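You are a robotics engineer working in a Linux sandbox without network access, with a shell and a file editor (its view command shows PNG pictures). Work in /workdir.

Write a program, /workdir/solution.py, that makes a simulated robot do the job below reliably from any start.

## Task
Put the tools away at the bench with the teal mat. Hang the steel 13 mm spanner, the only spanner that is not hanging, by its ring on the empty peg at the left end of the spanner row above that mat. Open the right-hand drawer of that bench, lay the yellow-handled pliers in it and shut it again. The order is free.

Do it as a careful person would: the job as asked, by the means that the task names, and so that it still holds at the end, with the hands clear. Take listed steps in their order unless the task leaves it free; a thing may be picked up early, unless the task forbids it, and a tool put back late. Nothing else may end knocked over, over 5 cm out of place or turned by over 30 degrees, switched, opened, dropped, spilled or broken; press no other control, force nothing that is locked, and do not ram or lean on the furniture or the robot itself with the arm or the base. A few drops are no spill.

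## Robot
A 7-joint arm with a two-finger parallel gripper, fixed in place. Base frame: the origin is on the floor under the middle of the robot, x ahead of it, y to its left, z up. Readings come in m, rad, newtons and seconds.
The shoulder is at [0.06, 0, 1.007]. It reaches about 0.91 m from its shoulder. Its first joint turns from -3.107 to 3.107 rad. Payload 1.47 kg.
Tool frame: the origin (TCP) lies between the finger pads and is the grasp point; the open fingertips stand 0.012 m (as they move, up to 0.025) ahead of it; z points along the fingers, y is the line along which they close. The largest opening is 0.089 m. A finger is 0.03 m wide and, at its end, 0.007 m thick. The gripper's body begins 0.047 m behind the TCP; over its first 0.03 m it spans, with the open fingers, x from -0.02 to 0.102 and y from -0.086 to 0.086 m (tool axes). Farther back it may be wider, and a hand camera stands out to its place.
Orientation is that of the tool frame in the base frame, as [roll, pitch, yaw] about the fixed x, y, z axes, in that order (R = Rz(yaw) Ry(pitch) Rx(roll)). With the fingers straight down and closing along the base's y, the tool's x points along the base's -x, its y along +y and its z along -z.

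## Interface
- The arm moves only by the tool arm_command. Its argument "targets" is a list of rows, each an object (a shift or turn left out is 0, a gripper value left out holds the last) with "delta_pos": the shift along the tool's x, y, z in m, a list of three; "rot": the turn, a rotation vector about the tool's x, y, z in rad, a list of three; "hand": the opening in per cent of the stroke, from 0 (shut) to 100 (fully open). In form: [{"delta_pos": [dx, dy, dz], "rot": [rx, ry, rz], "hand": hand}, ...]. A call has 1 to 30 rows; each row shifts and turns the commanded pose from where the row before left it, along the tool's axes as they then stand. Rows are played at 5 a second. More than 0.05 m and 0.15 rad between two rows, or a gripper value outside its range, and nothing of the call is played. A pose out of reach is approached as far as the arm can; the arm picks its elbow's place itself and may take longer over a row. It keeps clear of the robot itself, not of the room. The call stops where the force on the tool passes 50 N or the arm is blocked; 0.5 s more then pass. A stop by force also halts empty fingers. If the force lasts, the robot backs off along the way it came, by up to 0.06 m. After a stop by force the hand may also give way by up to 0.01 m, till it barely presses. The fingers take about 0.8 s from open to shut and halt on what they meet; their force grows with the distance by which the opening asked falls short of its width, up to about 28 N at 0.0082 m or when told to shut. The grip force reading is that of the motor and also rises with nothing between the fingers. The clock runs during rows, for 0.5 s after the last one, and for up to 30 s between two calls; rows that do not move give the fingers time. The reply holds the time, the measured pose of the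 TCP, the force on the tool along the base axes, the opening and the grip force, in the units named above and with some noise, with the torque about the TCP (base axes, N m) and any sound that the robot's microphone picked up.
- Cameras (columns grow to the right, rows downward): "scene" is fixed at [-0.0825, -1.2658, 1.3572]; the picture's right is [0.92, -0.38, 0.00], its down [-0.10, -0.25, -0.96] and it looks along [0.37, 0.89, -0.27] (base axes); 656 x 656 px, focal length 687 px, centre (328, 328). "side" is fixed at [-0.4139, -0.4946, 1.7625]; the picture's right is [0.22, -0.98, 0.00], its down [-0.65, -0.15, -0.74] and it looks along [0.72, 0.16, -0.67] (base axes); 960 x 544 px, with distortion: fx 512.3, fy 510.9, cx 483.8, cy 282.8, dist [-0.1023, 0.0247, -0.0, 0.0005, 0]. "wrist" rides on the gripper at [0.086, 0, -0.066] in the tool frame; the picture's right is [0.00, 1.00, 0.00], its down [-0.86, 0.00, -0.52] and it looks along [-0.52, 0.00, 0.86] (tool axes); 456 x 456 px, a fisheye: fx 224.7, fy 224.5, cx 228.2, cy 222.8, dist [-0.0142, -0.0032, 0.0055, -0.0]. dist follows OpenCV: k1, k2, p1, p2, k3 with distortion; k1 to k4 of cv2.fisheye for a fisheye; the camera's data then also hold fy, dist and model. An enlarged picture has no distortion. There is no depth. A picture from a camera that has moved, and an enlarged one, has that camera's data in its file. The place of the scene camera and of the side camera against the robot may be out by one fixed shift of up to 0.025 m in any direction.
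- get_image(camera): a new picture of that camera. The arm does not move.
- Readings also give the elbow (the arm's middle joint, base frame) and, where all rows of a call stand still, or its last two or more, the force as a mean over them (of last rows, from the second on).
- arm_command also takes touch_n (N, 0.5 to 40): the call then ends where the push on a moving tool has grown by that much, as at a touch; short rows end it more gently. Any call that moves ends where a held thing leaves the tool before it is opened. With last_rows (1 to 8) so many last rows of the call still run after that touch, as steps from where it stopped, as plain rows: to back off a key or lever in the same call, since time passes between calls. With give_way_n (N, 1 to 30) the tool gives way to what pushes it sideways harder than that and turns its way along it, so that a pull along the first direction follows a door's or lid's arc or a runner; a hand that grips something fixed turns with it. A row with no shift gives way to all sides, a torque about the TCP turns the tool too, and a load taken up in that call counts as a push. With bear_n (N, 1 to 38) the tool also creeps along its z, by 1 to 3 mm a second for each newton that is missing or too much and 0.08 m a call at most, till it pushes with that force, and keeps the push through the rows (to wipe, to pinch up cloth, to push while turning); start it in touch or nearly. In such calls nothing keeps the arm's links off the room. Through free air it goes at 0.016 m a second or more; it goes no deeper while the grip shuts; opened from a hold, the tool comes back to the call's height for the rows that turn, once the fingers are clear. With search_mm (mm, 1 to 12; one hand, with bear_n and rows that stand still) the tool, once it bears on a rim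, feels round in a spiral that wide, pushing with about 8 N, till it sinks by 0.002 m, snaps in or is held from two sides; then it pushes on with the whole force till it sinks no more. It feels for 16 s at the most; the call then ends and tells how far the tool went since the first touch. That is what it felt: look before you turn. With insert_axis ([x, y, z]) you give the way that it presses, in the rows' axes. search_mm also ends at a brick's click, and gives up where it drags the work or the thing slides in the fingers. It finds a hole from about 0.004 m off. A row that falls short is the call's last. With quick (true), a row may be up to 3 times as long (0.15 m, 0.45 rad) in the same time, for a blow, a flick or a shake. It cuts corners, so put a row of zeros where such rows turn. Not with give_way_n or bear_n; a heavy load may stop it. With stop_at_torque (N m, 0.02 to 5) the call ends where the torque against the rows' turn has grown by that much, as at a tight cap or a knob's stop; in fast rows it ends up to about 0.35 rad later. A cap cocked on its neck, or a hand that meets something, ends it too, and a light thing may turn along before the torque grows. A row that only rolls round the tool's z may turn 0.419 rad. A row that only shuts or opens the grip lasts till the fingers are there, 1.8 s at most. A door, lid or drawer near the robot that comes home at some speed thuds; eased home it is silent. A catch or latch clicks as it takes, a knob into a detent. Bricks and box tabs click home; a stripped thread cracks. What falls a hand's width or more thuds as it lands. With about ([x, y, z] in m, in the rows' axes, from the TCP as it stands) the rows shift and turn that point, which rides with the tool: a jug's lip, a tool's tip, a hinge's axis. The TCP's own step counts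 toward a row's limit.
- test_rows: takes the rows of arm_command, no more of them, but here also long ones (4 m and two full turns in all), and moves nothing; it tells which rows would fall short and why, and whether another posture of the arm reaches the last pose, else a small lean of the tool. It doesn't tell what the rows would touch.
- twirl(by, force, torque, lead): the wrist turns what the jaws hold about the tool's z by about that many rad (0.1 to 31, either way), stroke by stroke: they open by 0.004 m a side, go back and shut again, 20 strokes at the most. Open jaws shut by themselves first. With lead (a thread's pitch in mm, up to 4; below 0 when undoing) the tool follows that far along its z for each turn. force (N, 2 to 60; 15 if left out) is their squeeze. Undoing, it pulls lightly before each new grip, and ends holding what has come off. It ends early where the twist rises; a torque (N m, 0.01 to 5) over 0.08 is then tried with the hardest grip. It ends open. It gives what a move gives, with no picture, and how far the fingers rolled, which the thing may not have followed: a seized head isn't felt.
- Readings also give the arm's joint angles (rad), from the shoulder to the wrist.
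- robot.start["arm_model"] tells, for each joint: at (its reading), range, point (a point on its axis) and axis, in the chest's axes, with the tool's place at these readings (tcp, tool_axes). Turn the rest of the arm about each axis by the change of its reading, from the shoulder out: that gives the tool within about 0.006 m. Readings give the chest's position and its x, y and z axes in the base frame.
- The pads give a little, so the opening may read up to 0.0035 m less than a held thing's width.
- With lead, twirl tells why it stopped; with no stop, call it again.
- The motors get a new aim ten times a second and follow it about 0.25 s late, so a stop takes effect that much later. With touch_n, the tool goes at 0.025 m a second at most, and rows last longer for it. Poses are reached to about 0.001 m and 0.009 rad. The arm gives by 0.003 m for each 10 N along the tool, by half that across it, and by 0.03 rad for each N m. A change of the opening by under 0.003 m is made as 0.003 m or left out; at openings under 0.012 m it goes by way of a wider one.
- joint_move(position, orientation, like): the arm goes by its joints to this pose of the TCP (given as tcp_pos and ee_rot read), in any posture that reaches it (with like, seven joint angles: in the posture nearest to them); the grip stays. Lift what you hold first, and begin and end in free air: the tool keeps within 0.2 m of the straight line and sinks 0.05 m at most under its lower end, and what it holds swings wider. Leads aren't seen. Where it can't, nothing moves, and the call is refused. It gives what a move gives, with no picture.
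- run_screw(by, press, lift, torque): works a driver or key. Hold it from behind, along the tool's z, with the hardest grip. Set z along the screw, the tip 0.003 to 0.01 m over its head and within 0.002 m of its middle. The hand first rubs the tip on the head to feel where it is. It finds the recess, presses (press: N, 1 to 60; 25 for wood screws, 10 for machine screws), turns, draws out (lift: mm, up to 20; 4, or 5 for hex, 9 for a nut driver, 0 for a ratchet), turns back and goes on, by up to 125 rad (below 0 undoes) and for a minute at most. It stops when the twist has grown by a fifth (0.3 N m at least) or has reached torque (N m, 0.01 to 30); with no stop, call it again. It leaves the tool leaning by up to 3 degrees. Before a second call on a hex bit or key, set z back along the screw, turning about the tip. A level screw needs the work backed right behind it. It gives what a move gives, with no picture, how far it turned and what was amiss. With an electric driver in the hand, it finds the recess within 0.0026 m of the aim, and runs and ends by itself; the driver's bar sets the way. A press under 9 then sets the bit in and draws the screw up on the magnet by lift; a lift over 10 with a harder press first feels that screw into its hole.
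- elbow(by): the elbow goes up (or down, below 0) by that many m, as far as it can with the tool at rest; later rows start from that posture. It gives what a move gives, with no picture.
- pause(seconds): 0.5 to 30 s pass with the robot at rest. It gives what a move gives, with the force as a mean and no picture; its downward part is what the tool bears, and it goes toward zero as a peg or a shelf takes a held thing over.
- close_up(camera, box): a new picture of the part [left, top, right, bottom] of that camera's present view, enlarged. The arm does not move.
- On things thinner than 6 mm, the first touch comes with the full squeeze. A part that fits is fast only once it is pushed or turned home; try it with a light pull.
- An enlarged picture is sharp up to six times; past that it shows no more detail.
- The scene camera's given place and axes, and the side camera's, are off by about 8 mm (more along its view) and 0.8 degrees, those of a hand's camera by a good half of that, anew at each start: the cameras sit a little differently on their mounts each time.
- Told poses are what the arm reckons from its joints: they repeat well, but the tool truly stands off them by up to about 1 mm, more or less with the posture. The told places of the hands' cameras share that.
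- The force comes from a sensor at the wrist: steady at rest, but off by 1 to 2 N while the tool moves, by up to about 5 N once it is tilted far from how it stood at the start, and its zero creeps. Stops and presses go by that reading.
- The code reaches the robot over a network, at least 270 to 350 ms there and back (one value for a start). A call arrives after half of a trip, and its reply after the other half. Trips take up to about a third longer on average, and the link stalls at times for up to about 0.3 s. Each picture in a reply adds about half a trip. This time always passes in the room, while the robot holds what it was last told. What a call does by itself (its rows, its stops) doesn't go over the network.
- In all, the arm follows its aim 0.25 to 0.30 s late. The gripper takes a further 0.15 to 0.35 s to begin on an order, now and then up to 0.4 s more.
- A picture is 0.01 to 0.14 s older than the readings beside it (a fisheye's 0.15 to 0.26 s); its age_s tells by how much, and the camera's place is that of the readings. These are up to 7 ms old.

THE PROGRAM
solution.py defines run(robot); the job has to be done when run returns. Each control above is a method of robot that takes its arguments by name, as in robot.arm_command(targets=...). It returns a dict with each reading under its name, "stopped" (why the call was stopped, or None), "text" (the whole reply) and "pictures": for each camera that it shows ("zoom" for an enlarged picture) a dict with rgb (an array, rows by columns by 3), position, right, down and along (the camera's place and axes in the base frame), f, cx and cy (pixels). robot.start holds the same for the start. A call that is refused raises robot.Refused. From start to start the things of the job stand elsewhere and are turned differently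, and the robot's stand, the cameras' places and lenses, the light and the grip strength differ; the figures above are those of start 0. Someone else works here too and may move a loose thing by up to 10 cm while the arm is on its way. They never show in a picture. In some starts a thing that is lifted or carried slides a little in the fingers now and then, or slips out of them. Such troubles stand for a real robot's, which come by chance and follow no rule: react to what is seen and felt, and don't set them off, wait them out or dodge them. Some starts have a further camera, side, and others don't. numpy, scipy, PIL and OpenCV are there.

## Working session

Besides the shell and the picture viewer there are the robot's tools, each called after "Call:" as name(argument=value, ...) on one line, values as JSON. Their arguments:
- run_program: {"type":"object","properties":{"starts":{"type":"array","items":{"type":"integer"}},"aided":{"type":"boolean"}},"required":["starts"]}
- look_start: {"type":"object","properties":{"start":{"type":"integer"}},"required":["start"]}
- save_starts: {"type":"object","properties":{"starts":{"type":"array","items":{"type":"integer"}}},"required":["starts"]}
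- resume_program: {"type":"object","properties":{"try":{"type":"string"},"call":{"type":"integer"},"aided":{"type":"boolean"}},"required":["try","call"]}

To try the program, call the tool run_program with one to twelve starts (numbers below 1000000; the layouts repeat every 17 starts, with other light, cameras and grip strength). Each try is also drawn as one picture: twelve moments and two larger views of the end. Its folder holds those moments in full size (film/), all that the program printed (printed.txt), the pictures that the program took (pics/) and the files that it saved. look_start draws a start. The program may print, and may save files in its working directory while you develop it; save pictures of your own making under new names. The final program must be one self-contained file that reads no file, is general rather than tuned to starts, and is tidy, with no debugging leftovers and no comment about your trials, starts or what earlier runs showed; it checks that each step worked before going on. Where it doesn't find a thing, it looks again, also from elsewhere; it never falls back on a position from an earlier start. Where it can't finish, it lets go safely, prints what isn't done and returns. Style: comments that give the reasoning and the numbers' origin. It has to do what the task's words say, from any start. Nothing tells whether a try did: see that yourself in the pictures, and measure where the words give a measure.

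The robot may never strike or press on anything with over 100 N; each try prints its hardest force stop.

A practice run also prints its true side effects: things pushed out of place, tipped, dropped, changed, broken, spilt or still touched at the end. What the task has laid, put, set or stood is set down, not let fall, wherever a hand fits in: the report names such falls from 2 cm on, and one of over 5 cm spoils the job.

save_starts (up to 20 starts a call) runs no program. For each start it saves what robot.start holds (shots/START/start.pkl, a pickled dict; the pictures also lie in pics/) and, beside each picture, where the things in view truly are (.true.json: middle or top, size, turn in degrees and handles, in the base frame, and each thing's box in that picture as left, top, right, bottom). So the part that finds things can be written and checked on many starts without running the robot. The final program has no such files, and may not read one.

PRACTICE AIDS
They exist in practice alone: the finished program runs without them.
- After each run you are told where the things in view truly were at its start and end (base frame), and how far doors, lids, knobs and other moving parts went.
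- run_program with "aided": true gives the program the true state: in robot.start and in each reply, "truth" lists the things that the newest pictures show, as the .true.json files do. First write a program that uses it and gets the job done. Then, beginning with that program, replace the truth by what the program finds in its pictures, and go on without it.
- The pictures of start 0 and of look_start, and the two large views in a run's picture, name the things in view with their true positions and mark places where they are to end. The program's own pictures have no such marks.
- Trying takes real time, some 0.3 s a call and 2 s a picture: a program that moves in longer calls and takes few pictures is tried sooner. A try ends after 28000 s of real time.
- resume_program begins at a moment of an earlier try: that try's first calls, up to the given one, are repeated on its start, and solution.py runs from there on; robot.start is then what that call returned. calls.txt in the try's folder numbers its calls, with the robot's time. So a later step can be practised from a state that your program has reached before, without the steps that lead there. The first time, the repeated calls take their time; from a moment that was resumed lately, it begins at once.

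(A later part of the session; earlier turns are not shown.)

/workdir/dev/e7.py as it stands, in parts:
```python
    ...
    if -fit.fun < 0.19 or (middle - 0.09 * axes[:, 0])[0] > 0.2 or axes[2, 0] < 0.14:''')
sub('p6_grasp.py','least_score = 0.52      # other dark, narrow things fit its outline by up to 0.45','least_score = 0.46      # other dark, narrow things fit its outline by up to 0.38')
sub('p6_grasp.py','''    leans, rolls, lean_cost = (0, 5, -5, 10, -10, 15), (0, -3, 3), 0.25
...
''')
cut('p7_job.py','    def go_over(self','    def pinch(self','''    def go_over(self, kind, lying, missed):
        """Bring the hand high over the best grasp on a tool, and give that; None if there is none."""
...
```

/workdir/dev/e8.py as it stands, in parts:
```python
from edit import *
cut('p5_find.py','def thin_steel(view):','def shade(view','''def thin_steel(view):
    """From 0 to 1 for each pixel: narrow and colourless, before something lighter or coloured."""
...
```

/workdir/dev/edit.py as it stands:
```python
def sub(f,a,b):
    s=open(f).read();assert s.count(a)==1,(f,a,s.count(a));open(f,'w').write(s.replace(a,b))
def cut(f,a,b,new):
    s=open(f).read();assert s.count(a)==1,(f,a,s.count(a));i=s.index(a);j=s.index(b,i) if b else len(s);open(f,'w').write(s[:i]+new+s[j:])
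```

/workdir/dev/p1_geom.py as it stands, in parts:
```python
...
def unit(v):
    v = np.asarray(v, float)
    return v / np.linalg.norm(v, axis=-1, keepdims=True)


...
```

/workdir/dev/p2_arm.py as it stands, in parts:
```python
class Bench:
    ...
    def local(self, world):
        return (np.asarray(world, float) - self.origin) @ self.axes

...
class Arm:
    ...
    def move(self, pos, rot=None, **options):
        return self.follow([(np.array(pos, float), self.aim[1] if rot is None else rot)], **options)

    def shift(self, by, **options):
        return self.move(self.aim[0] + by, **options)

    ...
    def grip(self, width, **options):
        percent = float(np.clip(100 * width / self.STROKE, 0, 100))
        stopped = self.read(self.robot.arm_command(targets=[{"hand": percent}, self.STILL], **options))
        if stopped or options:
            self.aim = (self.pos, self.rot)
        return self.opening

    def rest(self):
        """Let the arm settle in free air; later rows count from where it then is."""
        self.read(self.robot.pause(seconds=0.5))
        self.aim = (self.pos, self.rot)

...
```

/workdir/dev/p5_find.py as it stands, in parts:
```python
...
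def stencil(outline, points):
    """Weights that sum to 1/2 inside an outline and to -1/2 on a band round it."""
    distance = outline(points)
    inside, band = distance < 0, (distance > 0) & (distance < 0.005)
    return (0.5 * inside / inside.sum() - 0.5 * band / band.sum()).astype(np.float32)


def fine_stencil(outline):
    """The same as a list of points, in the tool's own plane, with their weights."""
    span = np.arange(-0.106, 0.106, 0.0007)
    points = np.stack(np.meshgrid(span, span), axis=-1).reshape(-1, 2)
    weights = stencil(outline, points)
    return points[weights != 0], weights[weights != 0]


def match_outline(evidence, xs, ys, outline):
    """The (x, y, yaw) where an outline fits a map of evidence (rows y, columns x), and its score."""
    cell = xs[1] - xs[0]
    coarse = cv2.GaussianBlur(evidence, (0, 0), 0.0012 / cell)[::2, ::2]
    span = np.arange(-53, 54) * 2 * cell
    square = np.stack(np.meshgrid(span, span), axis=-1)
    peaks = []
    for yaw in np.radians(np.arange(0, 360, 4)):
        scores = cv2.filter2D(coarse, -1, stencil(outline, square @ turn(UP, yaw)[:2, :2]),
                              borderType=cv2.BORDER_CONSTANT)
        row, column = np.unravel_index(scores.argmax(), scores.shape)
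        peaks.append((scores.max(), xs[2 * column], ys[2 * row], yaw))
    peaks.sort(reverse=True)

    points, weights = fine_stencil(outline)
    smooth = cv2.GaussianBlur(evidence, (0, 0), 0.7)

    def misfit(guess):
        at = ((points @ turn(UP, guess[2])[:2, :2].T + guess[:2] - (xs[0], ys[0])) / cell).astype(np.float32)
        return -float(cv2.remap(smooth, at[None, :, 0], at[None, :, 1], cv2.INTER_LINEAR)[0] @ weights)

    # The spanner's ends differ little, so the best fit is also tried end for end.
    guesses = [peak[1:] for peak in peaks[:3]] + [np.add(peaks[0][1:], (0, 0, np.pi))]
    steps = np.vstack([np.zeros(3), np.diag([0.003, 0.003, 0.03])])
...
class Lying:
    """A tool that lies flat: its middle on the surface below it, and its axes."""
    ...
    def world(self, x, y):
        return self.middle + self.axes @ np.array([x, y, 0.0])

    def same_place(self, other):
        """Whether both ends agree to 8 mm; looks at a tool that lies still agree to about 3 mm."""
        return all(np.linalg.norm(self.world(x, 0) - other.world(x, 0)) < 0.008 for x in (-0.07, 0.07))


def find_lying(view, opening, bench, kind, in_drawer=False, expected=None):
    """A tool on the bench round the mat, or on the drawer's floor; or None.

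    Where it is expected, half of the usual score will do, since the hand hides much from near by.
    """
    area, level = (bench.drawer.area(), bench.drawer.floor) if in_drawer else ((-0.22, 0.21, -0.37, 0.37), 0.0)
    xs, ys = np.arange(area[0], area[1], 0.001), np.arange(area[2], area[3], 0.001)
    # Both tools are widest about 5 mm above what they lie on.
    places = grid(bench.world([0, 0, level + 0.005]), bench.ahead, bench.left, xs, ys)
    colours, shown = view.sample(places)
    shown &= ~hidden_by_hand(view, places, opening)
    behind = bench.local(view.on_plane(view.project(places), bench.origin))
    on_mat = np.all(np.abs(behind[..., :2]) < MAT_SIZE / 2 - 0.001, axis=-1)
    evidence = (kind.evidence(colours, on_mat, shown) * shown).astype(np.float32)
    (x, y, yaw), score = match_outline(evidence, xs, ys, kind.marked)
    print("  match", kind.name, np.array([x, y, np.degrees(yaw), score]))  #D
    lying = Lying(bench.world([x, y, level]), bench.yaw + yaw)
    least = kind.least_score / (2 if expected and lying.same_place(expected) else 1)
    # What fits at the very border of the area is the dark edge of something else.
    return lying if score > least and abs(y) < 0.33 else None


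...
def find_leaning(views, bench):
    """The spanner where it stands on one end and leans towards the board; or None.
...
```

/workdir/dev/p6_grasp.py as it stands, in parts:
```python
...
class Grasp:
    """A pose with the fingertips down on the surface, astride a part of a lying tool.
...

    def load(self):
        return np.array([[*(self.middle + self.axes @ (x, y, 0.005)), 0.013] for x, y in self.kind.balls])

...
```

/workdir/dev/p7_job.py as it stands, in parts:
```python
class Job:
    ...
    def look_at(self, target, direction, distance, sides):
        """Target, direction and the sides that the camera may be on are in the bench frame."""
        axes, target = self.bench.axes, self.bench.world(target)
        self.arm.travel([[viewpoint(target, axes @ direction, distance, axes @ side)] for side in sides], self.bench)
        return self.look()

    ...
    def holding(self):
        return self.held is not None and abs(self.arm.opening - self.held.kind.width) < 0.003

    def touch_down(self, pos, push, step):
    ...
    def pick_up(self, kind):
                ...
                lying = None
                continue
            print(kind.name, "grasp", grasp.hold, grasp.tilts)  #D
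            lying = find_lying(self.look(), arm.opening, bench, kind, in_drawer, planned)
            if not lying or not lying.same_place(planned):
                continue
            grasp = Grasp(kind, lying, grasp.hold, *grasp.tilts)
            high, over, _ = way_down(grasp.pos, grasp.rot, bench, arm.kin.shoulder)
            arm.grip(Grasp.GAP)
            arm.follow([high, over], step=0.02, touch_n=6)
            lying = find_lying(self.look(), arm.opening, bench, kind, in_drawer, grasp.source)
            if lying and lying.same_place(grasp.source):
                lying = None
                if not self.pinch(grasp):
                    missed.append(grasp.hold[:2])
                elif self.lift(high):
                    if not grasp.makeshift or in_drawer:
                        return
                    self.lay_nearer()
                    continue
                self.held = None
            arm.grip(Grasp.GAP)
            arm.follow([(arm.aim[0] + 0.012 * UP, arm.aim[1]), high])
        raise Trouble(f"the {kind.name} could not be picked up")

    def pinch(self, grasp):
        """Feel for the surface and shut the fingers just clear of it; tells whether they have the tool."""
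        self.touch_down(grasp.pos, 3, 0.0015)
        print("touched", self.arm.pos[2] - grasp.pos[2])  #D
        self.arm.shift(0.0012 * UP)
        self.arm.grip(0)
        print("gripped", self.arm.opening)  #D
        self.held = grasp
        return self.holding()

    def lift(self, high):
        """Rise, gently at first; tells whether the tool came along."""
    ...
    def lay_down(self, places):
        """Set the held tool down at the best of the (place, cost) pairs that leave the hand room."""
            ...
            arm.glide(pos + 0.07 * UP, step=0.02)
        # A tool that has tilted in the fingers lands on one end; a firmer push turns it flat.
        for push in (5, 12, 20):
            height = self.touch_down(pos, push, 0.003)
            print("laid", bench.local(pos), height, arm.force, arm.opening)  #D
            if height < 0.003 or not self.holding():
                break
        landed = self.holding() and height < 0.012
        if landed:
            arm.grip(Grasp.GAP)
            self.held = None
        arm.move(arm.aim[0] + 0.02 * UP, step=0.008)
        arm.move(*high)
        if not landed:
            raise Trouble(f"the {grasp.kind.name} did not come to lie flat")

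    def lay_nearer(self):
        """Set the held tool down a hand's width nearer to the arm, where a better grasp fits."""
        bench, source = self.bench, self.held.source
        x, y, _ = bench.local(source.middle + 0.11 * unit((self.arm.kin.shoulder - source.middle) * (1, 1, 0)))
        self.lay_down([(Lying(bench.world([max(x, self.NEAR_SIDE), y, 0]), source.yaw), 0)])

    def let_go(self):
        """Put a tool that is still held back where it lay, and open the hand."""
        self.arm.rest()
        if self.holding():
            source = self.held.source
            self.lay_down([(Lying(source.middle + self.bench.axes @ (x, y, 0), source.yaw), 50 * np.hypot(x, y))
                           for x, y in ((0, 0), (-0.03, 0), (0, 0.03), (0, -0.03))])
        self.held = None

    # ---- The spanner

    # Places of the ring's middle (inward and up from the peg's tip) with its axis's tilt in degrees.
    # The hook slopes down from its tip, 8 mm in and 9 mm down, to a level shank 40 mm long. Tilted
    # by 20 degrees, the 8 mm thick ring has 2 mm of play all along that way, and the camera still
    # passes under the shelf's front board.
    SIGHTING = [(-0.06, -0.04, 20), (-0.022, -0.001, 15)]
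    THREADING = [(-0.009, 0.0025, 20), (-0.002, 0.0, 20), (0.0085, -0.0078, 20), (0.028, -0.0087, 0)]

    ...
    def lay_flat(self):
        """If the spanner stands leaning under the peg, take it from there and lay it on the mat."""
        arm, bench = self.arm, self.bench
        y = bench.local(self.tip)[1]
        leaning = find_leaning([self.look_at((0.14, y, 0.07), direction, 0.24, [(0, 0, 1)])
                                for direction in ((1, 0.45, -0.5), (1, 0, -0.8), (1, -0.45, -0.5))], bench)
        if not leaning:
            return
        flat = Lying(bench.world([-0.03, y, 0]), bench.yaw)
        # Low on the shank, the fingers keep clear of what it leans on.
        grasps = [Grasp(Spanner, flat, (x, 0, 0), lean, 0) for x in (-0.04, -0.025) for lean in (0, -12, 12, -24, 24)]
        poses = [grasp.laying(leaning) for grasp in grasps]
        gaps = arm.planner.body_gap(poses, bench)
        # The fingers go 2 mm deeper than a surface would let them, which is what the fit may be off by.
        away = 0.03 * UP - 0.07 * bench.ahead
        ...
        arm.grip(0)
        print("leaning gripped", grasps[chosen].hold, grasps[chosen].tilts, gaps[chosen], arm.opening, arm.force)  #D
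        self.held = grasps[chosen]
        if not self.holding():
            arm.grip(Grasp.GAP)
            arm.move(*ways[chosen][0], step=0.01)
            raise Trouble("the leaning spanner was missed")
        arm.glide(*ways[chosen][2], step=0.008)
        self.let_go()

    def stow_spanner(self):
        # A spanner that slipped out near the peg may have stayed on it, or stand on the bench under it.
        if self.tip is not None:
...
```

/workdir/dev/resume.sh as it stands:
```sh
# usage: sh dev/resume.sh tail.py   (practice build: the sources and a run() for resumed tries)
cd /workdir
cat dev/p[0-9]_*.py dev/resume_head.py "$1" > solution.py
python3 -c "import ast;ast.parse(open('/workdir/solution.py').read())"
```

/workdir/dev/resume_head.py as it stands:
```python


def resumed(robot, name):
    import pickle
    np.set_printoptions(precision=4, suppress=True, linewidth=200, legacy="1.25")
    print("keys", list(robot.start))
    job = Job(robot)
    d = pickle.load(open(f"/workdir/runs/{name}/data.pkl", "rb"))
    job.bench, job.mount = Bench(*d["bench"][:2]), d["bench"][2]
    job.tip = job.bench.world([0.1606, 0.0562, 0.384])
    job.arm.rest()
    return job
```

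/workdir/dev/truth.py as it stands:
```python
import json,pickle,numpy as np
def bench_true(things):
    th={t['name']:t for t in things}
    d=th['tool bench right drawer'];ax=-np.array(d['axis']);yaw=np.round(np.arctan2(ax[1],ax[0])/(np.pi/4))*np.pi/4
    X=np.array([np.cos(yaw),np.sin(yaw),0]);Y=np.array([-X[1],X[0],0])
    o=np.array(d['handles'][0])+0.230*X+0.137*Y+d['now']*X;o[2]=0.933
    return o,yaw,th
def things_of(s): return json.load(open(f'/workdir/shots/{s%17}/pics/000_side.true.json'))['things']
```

```bash
cd /workdir && cat dev/dry.py dev/dry.sh dev/leanpics.py dev/t27.py dev/lib.py
```

```text
# kinematic dry run with perfect vision: planner feasibility and clearances
import warnings;warnings.simplefilter('ignore')
import lib,sys,builtins
from lib import *
G=lib.__dict__
dd=data('007_start22');o_,yaw_,m_=dd['bench'];B0=Bench(o_,yaw_);p_,h_,pl_=dd['drawer'];B0.drawer=Drawer(h_);B0.drawer.pulled=pl_
ROOM=[(B0.local(p.middle),p.yaw-B0.yaw,c) for p,c in free_places(View(p_,m_),0.089,B0)]
class Refused(Exception): pass
class Fake:
    Refused=Refused
    def __init__(s,start):
        s.start=start;s.kin=Kinematics(start);s.q=np.array(start['joint angles']);s.op=0.089;s.pos,s.rot=s.fk();s.worst=[];s.travel=0;s.job=None;s.hi=0
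    def fk(s):
        t,r=s.kin.forward(s.q[None])[:2];return t[0],r[0]
    def reply(s,stopped=None):
        t,r=s.fk();return {'tcp_pos':t,'ee_rot':Rotation.from_matrix(r).as_euler('xyz'),'joint angles':s.q.copy(),'ft_force':[0,0,0],'opening':s.op,'stopped':stopped}
    def note(s,kind):
        j=s.job
        if j.bench is None: return
        pl=j.arm.planner;fr=sys._getframe(2);names=[]
        while fr: 
            if fr.f_code.co_name in Job.__dict__: names.append(fr.f_code.co_name)
            fr=fr.f_back
        g=min(pl.clearance(s.q[None],j.bench,hand=False)[0],1 if (kind,names[0])==('row','slide_drawer') else pl.body_gap([s.fk()],j.bench)[0])
        s.worst.append((g,np.minimum(s.q-s.kin.low,s.kin.high-s.q).min(),kind,names[0]))
        if j.held and j.held.kind is Pliers: s.hi=max(s.hi,s.fk()[0][2]-0.933)
    def arm_command(s,targets,**o):
        assert len(targets)<=30
        for row in targets:
            d=np.array(row.get('delta_pos',[0,0,0]));w=np.array(row.get('rot',[0,0,0.]));assert np.linalg.norm(d)<=0.05 and np.linalg.norm(w)<=0.15
            s.pos=s.pos+s.rot@d;s.rot=s.rot@Rotation.from_rotvec(w).as_matrix();s.q=s.kin.solve(s.q[None],s.pos,s.rot,3)[0][0];s.note('row')
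            if 'hand' in row: s.op=max(row['hand']*0.00089,0.011)
        if o.get('touch_n')==2.5: return s.reply('touch')
        return s.reply()
    def joint_move(s,position,orientation,like):
        R=Rotation.from_euler('xyz',orientation).as_matrix();q=s.kin.solve(np.array(like)[None],np.array(position),R,5)[0][0];q0=s.q
        s.travel+=np.abs(q-q0).max()
        for k in range(1,9): s.q=q0+(q-q0)*k/8;s.note('jm')
        s.pos,s.rot=np.array(position),R;return s.reply()
    def pause(s,seconds): return s.reply()
def one(s,seed,verbose=False):
    rnd=np.random.default_rng(seed*100+s)
    st=pickle.load(open(f'/workdir/shots/{s}/start.pkl','rb'))
    try: things=things_of(s)
    except Exception as e: things=json.load(open(f'/workdir/shots/{s}/pics/000_scene.true.json'))['things']
    o,yaw,th=bench_true(things);B=Bench(o,yaw);r=Fake(st);job=r.job=Job(r);L={};ev=[]
    for K in(Spanner,Pliers):
        c=np.array(th[K.name]['centre']);c[2]=0.933;y=np.radians(th[K.name]['yaw'])
        if seed: c=c+heading(rnd.uniform(0,7))*rnd.uniform(0.04,0.1);y=y+rnd.uniform(-.3,.3) if seed%2 else rnd.uniform(0,7)
        L[K]=Lying(c,y)
    ev=[];lean=None
    if 10<=seed<20:
        while 1:
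            c=np.array([rnd.uniform(0.03,0.17),rnd.uniform(-0.02,0.12),0]);y=rnd.uniform(0,6.28) if seed%2 else rnd.uniform(-.4,.4)
            if c[0]+0.1*abs(np.cos(y))<0.205: break
        L[Spanner]=Lying(B.world(c),B.yaw+y);ev.append('[%.2f %.2f %d]'%(c[0],c[1],np.degrees(y)))
    if seed>=20:
        rise,bear=np.radians(rnd.uniform(20,80)),rnd.uniform(-1,1);a=np.cos(rise)*heading(bear)+np.sin(rise)*UP
        top=np.array([0.19,rnd.uniform(0,0.1),0.19*a[2]]);ax=tool_axes(np.cross(a,np.cross(UP-(1,0,0),a)),a)
        lean=Leaning(B.world(top-0.095*a),B.axes@ax);job.tip=B.world([0.161,0.056,0.384]);ev.append('[%d %d]'%(np.degrees(rise),np.degrees(bear)))
    G['find_leaning']=lambda *a:lean
    G['rough_bench']=lambda *a:B;G['fit_bench']=lambda *a:(B,np.zeros(6))
    class V: picture=None
    job.look=lambda:V;job.close_up=lambda *a:V
    G['next_peg']=G['peg_tip']=lambda *a:B.world([0.161,0.056,0.384])
    G['hanging_rings']=lambda *a:[B.world([0.19,0.056,0.37])] if job.hung else []
    job.hung=False
    G['find_lying']=lambda v,op,b,K,in_drawer=False,expected=None:L[K]
    def hr(view,pinch,ring,side): job.hung=True;return ring,unit(np.cross(ring-pinch,side))
    G['held_ring']=hr
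    G['find_handle']=lambda v,b,xs:np.array([-0.231,-0.137,-0.121])-((b.drawer.pulled if b.drawer else 0),0,0)
    G['free_places']=lambda *a:[(Lying(B.world(p),y+B.yaw),c) for p,y,c in ROOM]
    def td(pos,push,step): job.arm.move(pos,step=0.01);return 0.0
    job.touch_down=td
    rk=job.rake
    ln=job.lay_down
    def lay(places):
        K=job.held.kind;ln(places)
        if len(places)<5: L[K]=places[0][0];ev.append('laid')
    job.lay_down=lay
    def rake(K,l,goals):
        ev.append('rake %s %.2f'%(K.name,np.linalg.norm((l.middle-r.kin.shoulder)[:2])));rk(K,l,goals);L[K]=Lying(l.middle+0.06*unit(B.world([-0.06,0.04,0])-l.middle),l.yaw)
    job.rake=rake
    def pr(*a):
        if verbose: builtins.print(*a)
        if len(a)>1 and str(a[1])=='grasp': ev.append(str(a[3]))
        if a[0]=='leaning gripped': ev.append(str(a[1:3]))
        if a[0]=='joined': ev.append('j%d'%a[1])
        if ':' in str(a[0]): ev.append(a[0])
    G['print']=pr;t=time.time()
    G['tip_through_ring']=lambda v,b,t:t
    for step in(job.survey,job.stow_pliers,job.shut_drawer,job.stow_spanner) if seed<10 else (job.survey,job.stow_spanner): attempt(job,step,2)
    w=min(r.worst);m=min(r.worst,key=lambda x:x[1])
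    builtins.print('%2d/%d gap %.3f %s %s lim %.2f %s travel %.0f hi %.2f t %.0f'%(s,seed,w[0],w[2],w[3],m[1],m[3],r.travel,r.hi,time.time()-t),*ev,flush=True)
    return job
if __name__=='__main__':
    print(len(ROOM))
    for seed in eval(sys.argv[1]):
        for s in eval(sys.argv[2]): one(s,seed,len(sys.argv)>3)
export OMP_NUM_THREADS=1 OPENBLAS_NUM_THREADS=1; cd /workdir/dev; (python3 dry.py "$1" "range(0,9)" > d1.txt 2>&1 & python3 dry.py "$1" "range(9,17)" > d2.txt 2>&1; wait); cat d1.txt d2.txt
from lib import *
def triples(run):
    d=data(run);B=Bench(*d['bench'][:2]);fs=sorted(glob.glob(f'/workdir/runs/{run}/pics/*_wrist.json'));out=[]
    P=[json.load(open(f)) for f in fs]
    L=[B.local(p['position']) for p in P]
    for k in range(len(fs)-2):
        if abs(L[k][0]+0.059)<0.012 and abs(L[k][1]+0.034)<0.012 and abs(L[k][2]-0.17)<0.012:
            out.append([os.path.basename(f)[:-5] for f in fs[k:k+3]])
    return B,d['bench'][2],out
if __name__=='__main__':
    ims=[]
    for run,ks in (('017_start1',(0,2)),('017_start2',(1,)),('017_start5',(0,)),('017_start12',(2,)),('017_start15',(0,)),('017_start16',(0,-1))):
        B,m,T=triples(run);print(run,len(T))
        for k in ks:
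            ims.append(np.hstack([pic(run,n)['rgb'][20:270,120:340] for n in T[k]]))
    save('m',np.vstack([np.hstack(ims[k:k+2]) for k in range(0,len(ims),2)]))
from leanpics import *
for run in sys.argv[1:]:
    B,m,T=triples(run);print(run)
    for t in T[:5]: find_leaning([View(pic(run,n),m) for n in t],B)
import sys,pickle,time,glob,json,os
sys.path.insert(0,'/workdir/dev')
exec(''.join(open(f'/workdir/dev/{f}.py').read() for f in sorted(os.path.basename(f)[:-3] for f in glob.glob('/workdir/dev/p[0-9]_*.py'))))
from truth import *
np.set_printoptions(precision=4,suppress=True,linewidth=200)
def data(run): return pickle.load(open(f'/workdir/runs/{run}/data.pkl','rb'))
def save(name,im): cv2.imwrite(f'/workdir/viz/{name}.png',im[:,:,::-1] if im.ndim==3 else im)
def ruler(im,us,vs,step=0.02):
    im=im.copy()
    for u in np.arange(np.ceil(us.min()/step)*step,us.max(),step):
        k=int(np.argmin(abs(us-u)));im[:8,k]=(255,0,0);im[::6,k]=(255,0,0);cv2.putText(im,'%d'%round(u*1000),(k+2,18),0,0.35,(255,0,0))
    for v in np.arange(np.ceil(vs.min()/step)*step,vs.max(),step):
        k=int(np.argmin(abs(vs-v)));im[k,::6]=(255,0,0);cv2.putText(im,'%d'%round(v*1000),(2,k-2),0,0.35,(255,0,0))
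    return im
def calib(d):
    P=[d[k] for k in ['v1','v2','v3','v5']];B=rough_bench(View(P[0]),np.array([0.06,0,1]),0.93)
    return fit_bench(P,B)
def pic(run,name):
    p=json.load(open(f'/workdir/runs/{run}/pics/{name}.json'));p['rgb']=cv2.imread(f'/workdir/runs/{run}/pics/{name}.png')[:,:,::-1].copy();return p
def survey_pics(run):
    fs=sorted(glob.glob(f'/workdir/runs/{run}/pics/*_wrist.png'))[1:5]
    return [pic(run,os.path.basename(f)[:-4]) for f in fs]
```

```bash
cd /workdir/dev && cat > e9.py <<'E'
from edit import *
f='p5_find.py'
cut(f,'def fine_stencil(outline):','def match_outline','')
sub(f,'''    points, weights = fine_stencil(outline)
''','''    span = np.arange(-0.106, 0.106, 0.0007)
    points = np.stack(np.meshgrid(span, span), axis=-1).reshape(-1, 2)
    weights = stencil(outline, points)
    points, weights = points[weights != 0], weights[weights != 0]
''')
sub(f,'''    def same_place(self, other):
        """Whether both ends agree to 8 mm; looks at a tool that lies still agree to about 3 mm."""
        return all(np.linalg.norm(self.world(x, 0) - other.world(x, 0)) < 0.008 for x in (-0.07, 0.07))
''','''    def same_place(self, other):
        """Whether both ends agree to 8 mm; looks at a tool that lies still agree to about 3 mm."""
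        return all(np.linalg.norm(self.world(x, 0) - other.world(x, 0)) < 0.008 for x in (-0.07, 0.07))

    def near(self, other):
        """The looser test for looks from close by: with an end hidden, the fit may slide by 12 mm."""
        return np.linalg.norm(self.middle - other.middle) < 0.015
''')
sub(f,"expected and lying.same_place(expected)","expected and lying.near(expected)")
f='p6_grasp.py'
sub(f,'''    def load(self):''','''    def astride(self, lying):
        """Whether the tool, as it is now seen, would still come between the fingers."""
        spot = (self.source.world(*self.hold[:2]) - lying.middle) @ lying.axes
        return lying.near(self.source) and self.kind.outline(spot[:2]) < 0

    def load(self):''')
f='p7_job.py'
sub(f,'''        return self.held is not None and abs(self.arm.opening - self.held.kind.width) < 0.003
''','''        """Whether the shut fingers have something between them."""
        return self.held is not None and 0.002 < self.arm.opening < Grasp.GAP - 0.004

    def release(self):
        """Open the fingers at a surface."""
        # The spanner's shank is 4 mm thick. Held by that, it stands on its edge and is tipped flat.
        on_edge = self.holding() and self.arm.opening < 0.007
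        self.arm.grip(Grasp.GAP)
        self.held = None
        if on_edge:
            self.arm.shift(0.022 * unit(self.arm.rot[:, 1] * (1, 1, 0)), step=0.004, touch_n=8)
''')
sub(f,'''            if lying and lying.same_place(grasp.source):
                lying = None
''','''            if lying and grasp.astride(lying):
                lying = None
''')
sub(f,'''                    self.lay_nearer()
                    continue
                self.held = None
            arm.grip(Grasp.GAP)
''','''                    self.let_go()
                    continue
            self.release()
''')
sub(f,'''        self.held = grasp
        return self.holding()

    def lift''','''        self.held = grasp
        return abs(self.arm.opening - grasp.kind.width) < 0.003

    def lift''')
sub(f,'''        if landed:
            arm.grip(Grasp.GAP)
            self.held = None
''','''        if landed:
            self.release()
''')
cut(f,'    def lay_nearer(self):','    # ---- The spanner','''    def let_go(self):
        """Set down a tool that is still held: where it lay, or a hand's width nearer if that was far off."""
        arm, bench = self.arm, self.bench
        arm.rest()
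        if self.holding():
            source = self.held.source
            x, y, z = bench.local(source.middle)
            if z > -0.05 and (self.held.makeshift or x > 0.02):
                x, y, _ = bench.local(source.middle + 0.11 * unit((arm.kin.shoulder - source.middle) * (1, 1, 0)))
                x = max(x, self.NEAR_SIDE)
            self.lay_down([(Lying(bench.world([x + dx, y + dy, z]), source.yaw), 50 * np.hypot(dx, dy))
                           for dx, dy in ((0, 0), (-0.03, 0), (0, 0.03), (0, -0.03))])
        self.held = None

''')
sub(f,'''        leaning = find_leaning([self.look_at((0.14, y, 0.07), direction, 0.24, [(0, 0, 1)])
                                for direction in ((1, 0.45, -0.5), (1, 0, -0.8), (1, -0.45, -0.5))], bench)
''','''        leaning = find_leaning([self.look_at((0.12, y, 0.06), direction, 0.26, [(0, 0, 1)])
                                for direction in ((1, 0.45, -0.45), (0.6, 0, -1), (1, -0.45, -0.45))], bench)
''')
sub(f,'''            arm.grip(Grasp.GAP)
            arm.move(*ways[chosen][0], step=0.01)
''','''            self.release()
            arm.move(*ways[chosen][0], step=0.01)
''')
E
python3 e9.py && sh dry.sh "[0,2,10,11,13,20,21]" 2>&1 | cut -c1-200
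```

```text
695
 0/0 gap 0.007 row thread lim 0.41 look_at travel 21 hi 0.11 t 8 (8, 0) (0, 0) j0
 1/0 gap 0.007 row thread lim 0.41 look_at travel 22 hi 0.12 t 8 (0, -4) (0, 0) j0
 2/0 gap 0.007 row thread lim 0.46 look_at travel 28 hi 0.12 t 8 (8, 0) (0, 0) j0
 3/0 gap 0.007 row thread lim 0.32 hang travel 34 hi 0.13 t 9 (0, 0) (0, 0) j0
 4/0 gap 0.007 row thread lim 0.10 look_at travel 25 hi 0.12 t 8 (0, 0) (0, 0) j0
 5/0 gap 0.003 row thread lim 0.41 look_at travel 26 hi 0.11 t 8 (23, 0) (-5, 0) j1
 6/0 gap 0.007 row thread lim 0.44 pick_up travel 29 hi 0.11 t 8 (8, 0) (0, 0) j0
 7/0 gap 0.007 row thread lim 0.45 look_at travel 25 hi 0.12 t 8 (8, 0) (0, 0) j0
 8/0 gap 0.007 row thread lim 0.20 look_at travel 25 hi 0.12 t 8 (30, 0) (0, 0) j0
 0/2 gap 0.007 row thread lim 0.41 look_at travel 18 hi 0.12 t 8 (0, 0) (0, 0) j0
 1/2 gap 0.007 row thread lim 0.41 look_at travel 27 hi 0.11 t 8 (0, 0) (0, 0) j0
 2/2 gap 0.007 row thread lim 0.46 look_at travel 29 hi 0.12 t 8 (8, 0) (0, 0) j0
 3/2 gap 0.007 row thread lim 0.32 hang travel 35 hi 0.17 t 9 (8, 0) (0, 0) j0
 4/2 gap 0.007 row thread lim 0.10 look_at travel 24 hi 0.12 t 8 (0, 0) (0, 0) j0
 5/2 gap 0.007 row thread lim 0.41 look_at travel 28 hi 0.11 t 10 (38, 0) laid (8, 0) rake spanner 0.70 (0, 0) j0
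 6/2 gap 0.007 row thread lim 0.50 look_at travel 25 hi 0.11 t 8 (16, 0) (0, 0) j0
 7/2 gap 0.007 row thread lim 0.45 look_at travel 28 hi 0.11 t 8 (0, 0) (0, 0) j0
 8/2 gap 0.010 row thread lim 0.20 look_at travel 20 hi 0.11 t 8 (0, 0) (5, -3) j0
 0/10 gap 0.009 row pinch lim 0.41 look_at travel 9 hi 0.00 t 3 [0.07 0.09 2] (15, 0) j0
 1/10 gap 0.010 row thread lim 0.41 look_at travel 14 hi 0.00 t 2 [0.06 -0.00 22] (5, -3) j0
 2/10 gap 0.015 row thread lim 0.62 look_at travel 15 hi 0.00 t 2 [0.06 -0.00 15] (10, -3) j0
 3/10 gap 0.005 row pinch lim 0.40 look_at travel 15 hi 0.00 t 3 [0.08 0.06 21] (15, 0) j0
 4/10 gap 0.007 row thread lim 0.10 look_at travel 10 hi 0.00 t 3 [0.05 0.06 -10] (0, 0) j0
 5/10 gap 0.016 row thread lim 0.41 look_at travel 15 hi 0.00 t 2 [0.05 0.05 9] (15, -3) j0
 6/10 gap -0.007 row pinch lim 0.49 hang travel 14 hi 0.00 t 2 [0.09 0.03 8] (15, 0) j0
 7/10 gap 0.007 row thread lim 0.46 look_at travel 15 hi 0.00 t 4 [0.09 0.01 -6] (35, 0) laid (0, 0) j0
 8/10 gap 0.000 row pinch lim 0.20 look_at travel 13 hi 0.00 t 4 [0.09 -0.02 -10] (25, 0) laid (0, 0) j0
 0/11 gap 0.016 row thread lim 0.41 look_at travel 10 hi 0.00 t 2 [0.07 0.02 48] (15, -3) j0
 1/11 gap 0.007 row thread lim 0.41 look_at travel 19 hi 0.00 t 4 [0.10 0.07 238] rake spanner 0.72 (0, 0) j0
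 2/11 gap 0.010 row rake lim 0.62 look_at travel 17 hi 0.00 t 3 [0.11 -0.01 38] rake spanner 0.79 (15, -3) j0
 3/11 gap 0.010 row thread lim 0.14 hang travel 17 hi 0.00 t 3 [0.04 0.09 288] (5, 3) j0
 4/11 gap 0.007 row thread lim 0.10 look_at travel 10 hi 0.00 t 3 [0.04 0.11 61] (0, 0) j0
 5/11 gap 0.007 row thread lim 0.41 look_at travel 23 hi 0.00 t 4 [0.10 -0.00 100] rake spanner 0.82 (35, 0) laid (0, 0) j0
 6/11 gap 0.006 row rake lim 0.58 hang travel 17 hi 0.00 t 4 [0.15 0.03 295] rake spanner 0.78 (10, 0) j0
 7/11 gap 0.007 row thread lim 0.40 lift travel 22 hi 0.00 t 4 [0.10 0.10 158] (35, 0) laid (0, 0) j0
 8/11 gap 0.003 row thread lim 0.20 look_at travel 15 hi 0.00 t 2 [0.03 0.08 193] (-5, 3) j0
 0/13 gap 0.007 row thread lim 0.41 look_at travel 11 hi 0.00 t 4 [0.09 0.05 73] rake spanner 0.71 (0, 0) j0
 1/13 gap -0.000 row thread lim 0.41 look_at travel 17 hi 0.00 t 3 [0.15 0.09 107] rake spanner 0.76 (-10, -3) j0
 2/13 gap 0.015 row thread lim 0.62 look_at travel 15 hi 0.00 t 2 [0.05 0.00 21] (10, -3) j0
 3/13 gap 0.007 row thread lim 0.32 hang travel 23 hi 0.00 t 4 [0.08 0.04 121] (25, 3) laid (0, 0) j0
 4/13 gap -0.008 row pinch lim 0.10 look_at travel 13 hi 0.00 t 3 [0.13 0.11 311] (35, 3) laid (0, 0) j0
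 5/13 gap 0.007 row thread lim 0.41 look_at travel 16 hi 0.00 t 3 [0.06 0.09 46] (35, -3) laid (0, 0) j0
 6/13 gap 0.000 row thread lim 0.46 lift travel 19 hi 0.00 t 2 [0.09 0.11 191] (-10, 0) j0
 7/13 gap 0.010 row thread lim 0.46 look_at travel 16 hi 0.00 t 3 [0.04 0.02 284] (5, 3) j0
 8/13 gap 0.006 row thread lim 0.20 look_at travel 13 hi 0.00 t 3 [0.04 0.11 279] (0, 3) j0
 0/20 gap 0.007 row thread lim 0.41 look_at travel 20 hi 0.00 t 4 [77 -10] ((-0.04, 0, 0), (0, 0)) laid (0, 0) j0
 1/20 gap 0.007 row thread lim 0.41 look_at travel 25 hi 0.00 t 4 [79 32] ((-0.04, 0, 0), (0, 0)) laid (0, 0) j0
 2/20 gap 0.007 row thread lim 0.59 look_at travel 23 hi 0.00 t 4 [39 -37] ((-0.04, 0, 0), (0, 0)) laid (0, 0) j0
 3/20 gap 0.007 row thread lim 0.32 hang travel 24 hi 0.00 t 4 [32 -29] ((-0.04, 0, 0), (0, 0)) laid (0, 0) j0
 4/20 gap 0.007 row thread lim 0.10 look_at travel 20 hi 0.00 t 4 [54 5] ((-0.04, 0, 0), (0, 0)) laid (0, 0) j0
 5/20 gap 0.007 row thread lim 0.41 look_at travel 24 hi 0.00 t 4 [50 20] ((-0.04, 0, 0), (0, 0)) laid (0, 0) j0
 6/20 gap 0.007 row thread lim 0.55 lay_flat travel 21 hi 0.00 t 4 [24 -10] ((-0.04, 0, 0), (0, 0)) laid (0, 0) j0
 7/20 gap 0.007 row thread lim 0.46 look_at travel 23 hi 0.00 t 4 [63 -45] ((-0.04, 0, 0), (0, 0)) laid (0, 0) j0
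 8/20 gap 0.007 row thread lim 0.20 look_at travel 21 hi 0.00 t 4 [57 50] ((-0.04, 0, 0), (0, 0)) laid (0, 0) j0
 0/21 gap 0.007 row thread lim 0.41 look_at travel 18 hi 0.00 t 4 [38 -54] ((-0.04, 0, 0), (0, 0)) laid (0, 0) j0
 1/21 gap 0.007 row thread lim 0.41 look_at travel 22 hi 0.00 t 4 [28 1] ((-0.04, 0, 0), (0, 0)) laid (0, 0) j0
 2/21 gap 0.007 row thread lim 0.59 look_at travel 23 hi 0.00 t 4 [29 27] ((-0.04, 0, 0), (0, 0)) laid (0, 0) j0
 3/21 gap 0.007 row thread lim 0.33 hang travel 23 hi 0.00 t 5 [37 -53] ((-0.04, 0, 0), (0, 0)) laid (0, 0) j0
 4/21 gap 0.007 row thread lim 0.10 look_at travel 18 hi 0.00 t 4 [38 0] ((-0.04, 0, 0), (0, 0)) laid (0, 0) j0
 5/21 gap 0.007 row thread lim 0.41 look_at travel 23 hi 0.00 t 4 [33 22] ((-0.04, 0, 0), (0, 0)) laid (0, 0) j0
 6/21 gap 0.007 row thread lim 0.55 lay_flat travel 22 hi 0.00 t 4 [42 37] ((-0.04, 0, 0), (0, 0)) laid (0, 0) j0
 7/21 gap 0.007 row thread lim 0.46 look_at travel 22 hi 0.00 t 4 [38 -35] ((-0.04, 0, 0), (0, 0)) laid (0, 0) j0
 8/21 gap 0.007 row thread lim 0.20 look_at travel 18 hi 0.00 t 4 [34 -38] ((-0.04, 0, 0), (0, 0)) laid (0, 0) j0
695
 9/0 gap 0.007 row thread lim 0.45 look_at travel 31 hi 0.13 t 8 (16, -4) (0, 0) j0
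10/0 gap 0.007 row thread lim 0.46 look_at travel 25 hi 0.11 t 8 (23, 0) (0, 0) j0
11/0 gap 0.007 row thread lim 0.48 look_at travel 30 hi 0.11 t 8 (16, 0) (0, 0) j0
12/0 gap 0.007 row thread lim 0.32 hang travel 38 hi 0.13 t 9 (0, 0) (0, 0) j0
13/0 gap 0.007 row thread lim 0.10 look_at travel 21 hi 0.12 t 8 (0, 0) (0, 0) j0
14/0 gap 0.007 row thread lim 0.55 look_at travel 20 hi 0.12 t 8 (8, 0) (0, 0) j0
15/0 gap 0.007 row thread lim 0.44 look_at travel 26 hi 0.12 t 8 (8, 0) (0, 0) j0
16/0 gap 0.007 row thread lim 0.46 pinch travel 32 hi 0.11 t 8 (0, 0) (0, 0) j0
 9/2 gap 0.007 row thread lim 0.23 pick_up travel 32 hi 0.11 t 8 (30, 0) (0, 0) j0
10/2 gap 0.007 row thread lim 0.45 pinch travel 22 hi 0.11 t 8 (16, 0) (0, 0) j0
11/2 gap 0.007 row thread lim 0.48 look_at travel 23 hi 0.12 t 8 (8, 0) (0, 0) j0
12/2 gap 0.007 row thread lim 0.32 hang travel 34 hi 0.13 t 9 (0, 0) (0, 0) j0
13/2 gap 0.007 row thread lim 0.10 look_at travel 23 hi 0.11 t 8 (0, 0) (0, 0) j0
14/2 gap 0.007 row thread lim 0.55 look_at travel 18 hi 0.11 t 8 (23, 0) (0, 0) j0
15/2 gap 0.007 row thread lim 0.44 look_at travel 27 hi 0.11 t 8 (16, 0) (0, 0) j0
16/2 gap 0.007 row thread lim 0.55 look_at travel 27 hi 0.11 t 8 (0, 0) (0, 0) j0
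 9/10 gap 0.006 row pinch lim 0.45 look_at travel 18 hi 0.00 t 3 [0.11 0.05 -21] (35, 3) laid (0, 0) j0
10/10 gap -0.006 row pinch lim 0.45 lift travel 12 hi 0.00 t 2 [0.09 0.06 -19] (15, 0) j0
11/10 gap -0.003 row pinch lim 0.45 hang travel 14 hi 0.00 t 2 [0.09 0.12 22] (15, -3) j0
12/10 gap 0.004 row pinch lim 0.27 hang travel 18 hi 0.00 t 4 [0.11 -0.00 22] (35, -3) laid (0, 0) j0
13/10 gap 0.007 row pinch lim 0.10 look_at travel 11 hi 0.00 t 4 [0.10 0.06 12] (35, 0) laid (0, 0) j0
14/10 gap 0.002 row pinch lim 0.47 hang travel 9 hi 0.00 t 2 [0.08 0.05 4] (15, 0) j0
15/10 gap 0.000 row pinch lim 0.40 hang travel 14 hi 0.00 t 2 [0.08 0.08 -8] (15, 0) j0
16/10 gap 0.007 row thread lim 0.69 look_at travel 13 hi 0.00 t 4 [0.09 0.11 12] (35, 0) laid (0, 0) j0
 9/11 gap 0.007 row thread lim 0.45 look_at travel 21 hi 0.00 t 4 [0.15 0.09 287] rake spanner 0.83 (45, 3) laid (0, 0) j0
10/11 gap 0.007 row thread lim 0.45 find_peg travel 18 hi 0.00 t 3 [0.05 0.08 231] (25, -3) laid (0, 0) j0
11/11 gap 0.003 row thread lim 0.25 lift travel 22 hi 0.00 t 3 [0.11 -0.01 146] (35, 0) laid (-5, 0) j0
12/11 gap 0.010 row thread lim 0.14 hang travel 16 hi 0.00 t 3 [0.06 0.08 29] (5, -3) j0
13/11 gap 0.005 row rake lim 0.10 look_at travel 14 hi 0.00 t 4 [0.13 0.01 286] rake spanner 0.70 (0, 0) j0
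14/11 gap 0.000 row thread lim 0.43 lift travel 12 hi 0.00 t 2 [0.06 0.03 136] (-10, 0) j0
15/11 gap 0.006 row rake lim 0.44 look_at travel 21 hi 0.00 t 5 [0.14 0.00 261] rake spanner 0.81 rake spanner 0.75 (0, 3) j0
16/11 gap -0.007 row pinch lim 0.69 look_at travel 17 hi 0.00 t 3 [0.13 0.10 310] (35, 3) laid (0, 0) j0
 9/13 gap 0.003 row thread lim 0.45 look_at travel 24 hi 0.00 t 4 [0.16 -0.01 111] rake spanner 0.86 (45, 0) laid (-5, 0) j0
10/13 gap 0.007 row thread lim 0.44 lift travel 18 hi 0.00 t 3 [0.05 -0.00 214] (35, 0) laid (0, 0) j0
11/13 gap 0.007 row thread lim 0.55 look_at travel 21 hi 0.00 t 3 [0.08 0.03 97] (35, 3) laid (0, 0) j0
12/13 gap 0.007 row thread lim 0.32 hang travel 16 hi 0.00 t 3 [0.03 0.06 350] (0, 0) j0
13/13 gap 0.005 row pinch lim 0.10 look_at travel 11 hi 0.00 t 3 [0.07 0.03 46] (0, 0) j0
14/13 gap 0.006 row pinch lim 0.60 look_at travel 14 hi 0.00 t 4 [0.14 0.11 257] rake spanner 0.74 (0, 3) j0
15/13 gap 0.008 jm find_peg lim 0.44 look_at travel 21 hi 0.00 t 3 [0.16 0.01 273] rake spanner 0.82 stow spanner: the spanner lay out of reach rake spanner 0.82 stow spanner: the spanner lay out of r
16/13 gap 0.009 jm look_at lim 0.38 look_at travel 20 hi 0.00 t 3 [0.17 0.01 74] rake spanner 0.75 stow spanner: the spanner lay out of reach rake spanner 0.75 stow spanner: the spanner lay out of rea
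 9/20 gap 0.007 row thread lim 0.45 look_at travel 25 hi 0.00 t 4 [60 -23] ((-0.04, 0, 0), (0, 0)) laid (0, 0) j0
10/20 gap 0.007 row thread lim 0.44 spanner_hangs travel 22 hi 0.00 t 4 [65 42] ((-0.04, 0, 0), (0, 0)) laid (0, 0) j0
11/20 gap 0.007 row thread lim 0.55 look_at travel 24 hi 0.00 t 4 [61 45] ((-0.04, 0, 0), (0, 0)) laid (0, 0) j0
12/20 gap 0.007 row thread lim 0.32 hang travel 23 hi 0.00 t 4 [43 -7] ((-0.04, 0, 0), (0, 0)) laid (0, 0) j0
13/20 gap 0.007 row thread lim 0.10 look_at travel 21 hi 0.00 t 4 [52 52] ((-0.04, 0, 0), (0, 0)) laid (0, 0) j0
14/20 gap 0.007 row thread lim 0.53 lay_flat travel 19 hi 0.00 t 4 [59 30] ((-0.04, 0, 0), (0, 0)) laid (0, 0) j0
15/20 gap 0.007 row thread lim 0.44 look_at travel 24 hi 0.00 t 4 [58 41] ((-0.04, 0, 0), (0, 0)) laid (0, 0) j0
16/20 gap 0.007 row thread lim 0.38 lay_flat travel 24 hi 0.00 t 4 [74 0] ((-0.04, 0, 0), (0, 0)) laid (0, 0) j0
 9/21 gap 0.007 row thread lim 0.45 look_at travel 24 hi 0.00 t 4 [25 38] ((-0.04, 0, 0), (0, 0)) laid (0, 0) j0
10/21 gap 0.007 row thread lim 0.44 spanner_hangs travel 21 hi 0.00 t 4 [66 -37] ((-0.04, 0, 0), (0, 0)) laid (0, 0) j0
11/21 gap 0.007 row thread lim 0.55 look_at travel 23 hi 0.00 t 4 [68 -13] ((-0.04, 0, 0), (0, 0)) laid (0, 0) j0
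12/21 gap 0.007 row thread lim 0.32 hang travel 24 hi 0.00 t 5 [47 12] ((-0.04, 0, 0), (0, 0)) laid (0, 0) j0
13/21 gap 0.007 row thread lim 0.10 look_at travel 19 hi 0.00 t 4 [30 -40] ((-0.04, 0, 0), (0, 0)) laid (0, 0) j0
14/21 gap 0.007 row thread lim 0.53 lay_flat travel 20 hi 0.00 t 4 [71 -39] ((-0.04, 0, 0), (0, 0)) laid (0, 0) j0
15/21 gap 0.007 row thread lim 0.44 look_at travel 22 hi 0.00 t 4 [22 8] ((-0.04, 0, 0), (0, 0)) laid (0, 0) j0
16/21 gap 0.007 row thread lim 0.38 lay_flat travel 23 hi 0.00 t 4 [47 35] ((-0.04, 0, 0), (0, 0)) laid (0, 0) j0
```

```bash
cd /workdir && sh dev/resume.sh dev/r3.py && echo built
```

```text
built
```

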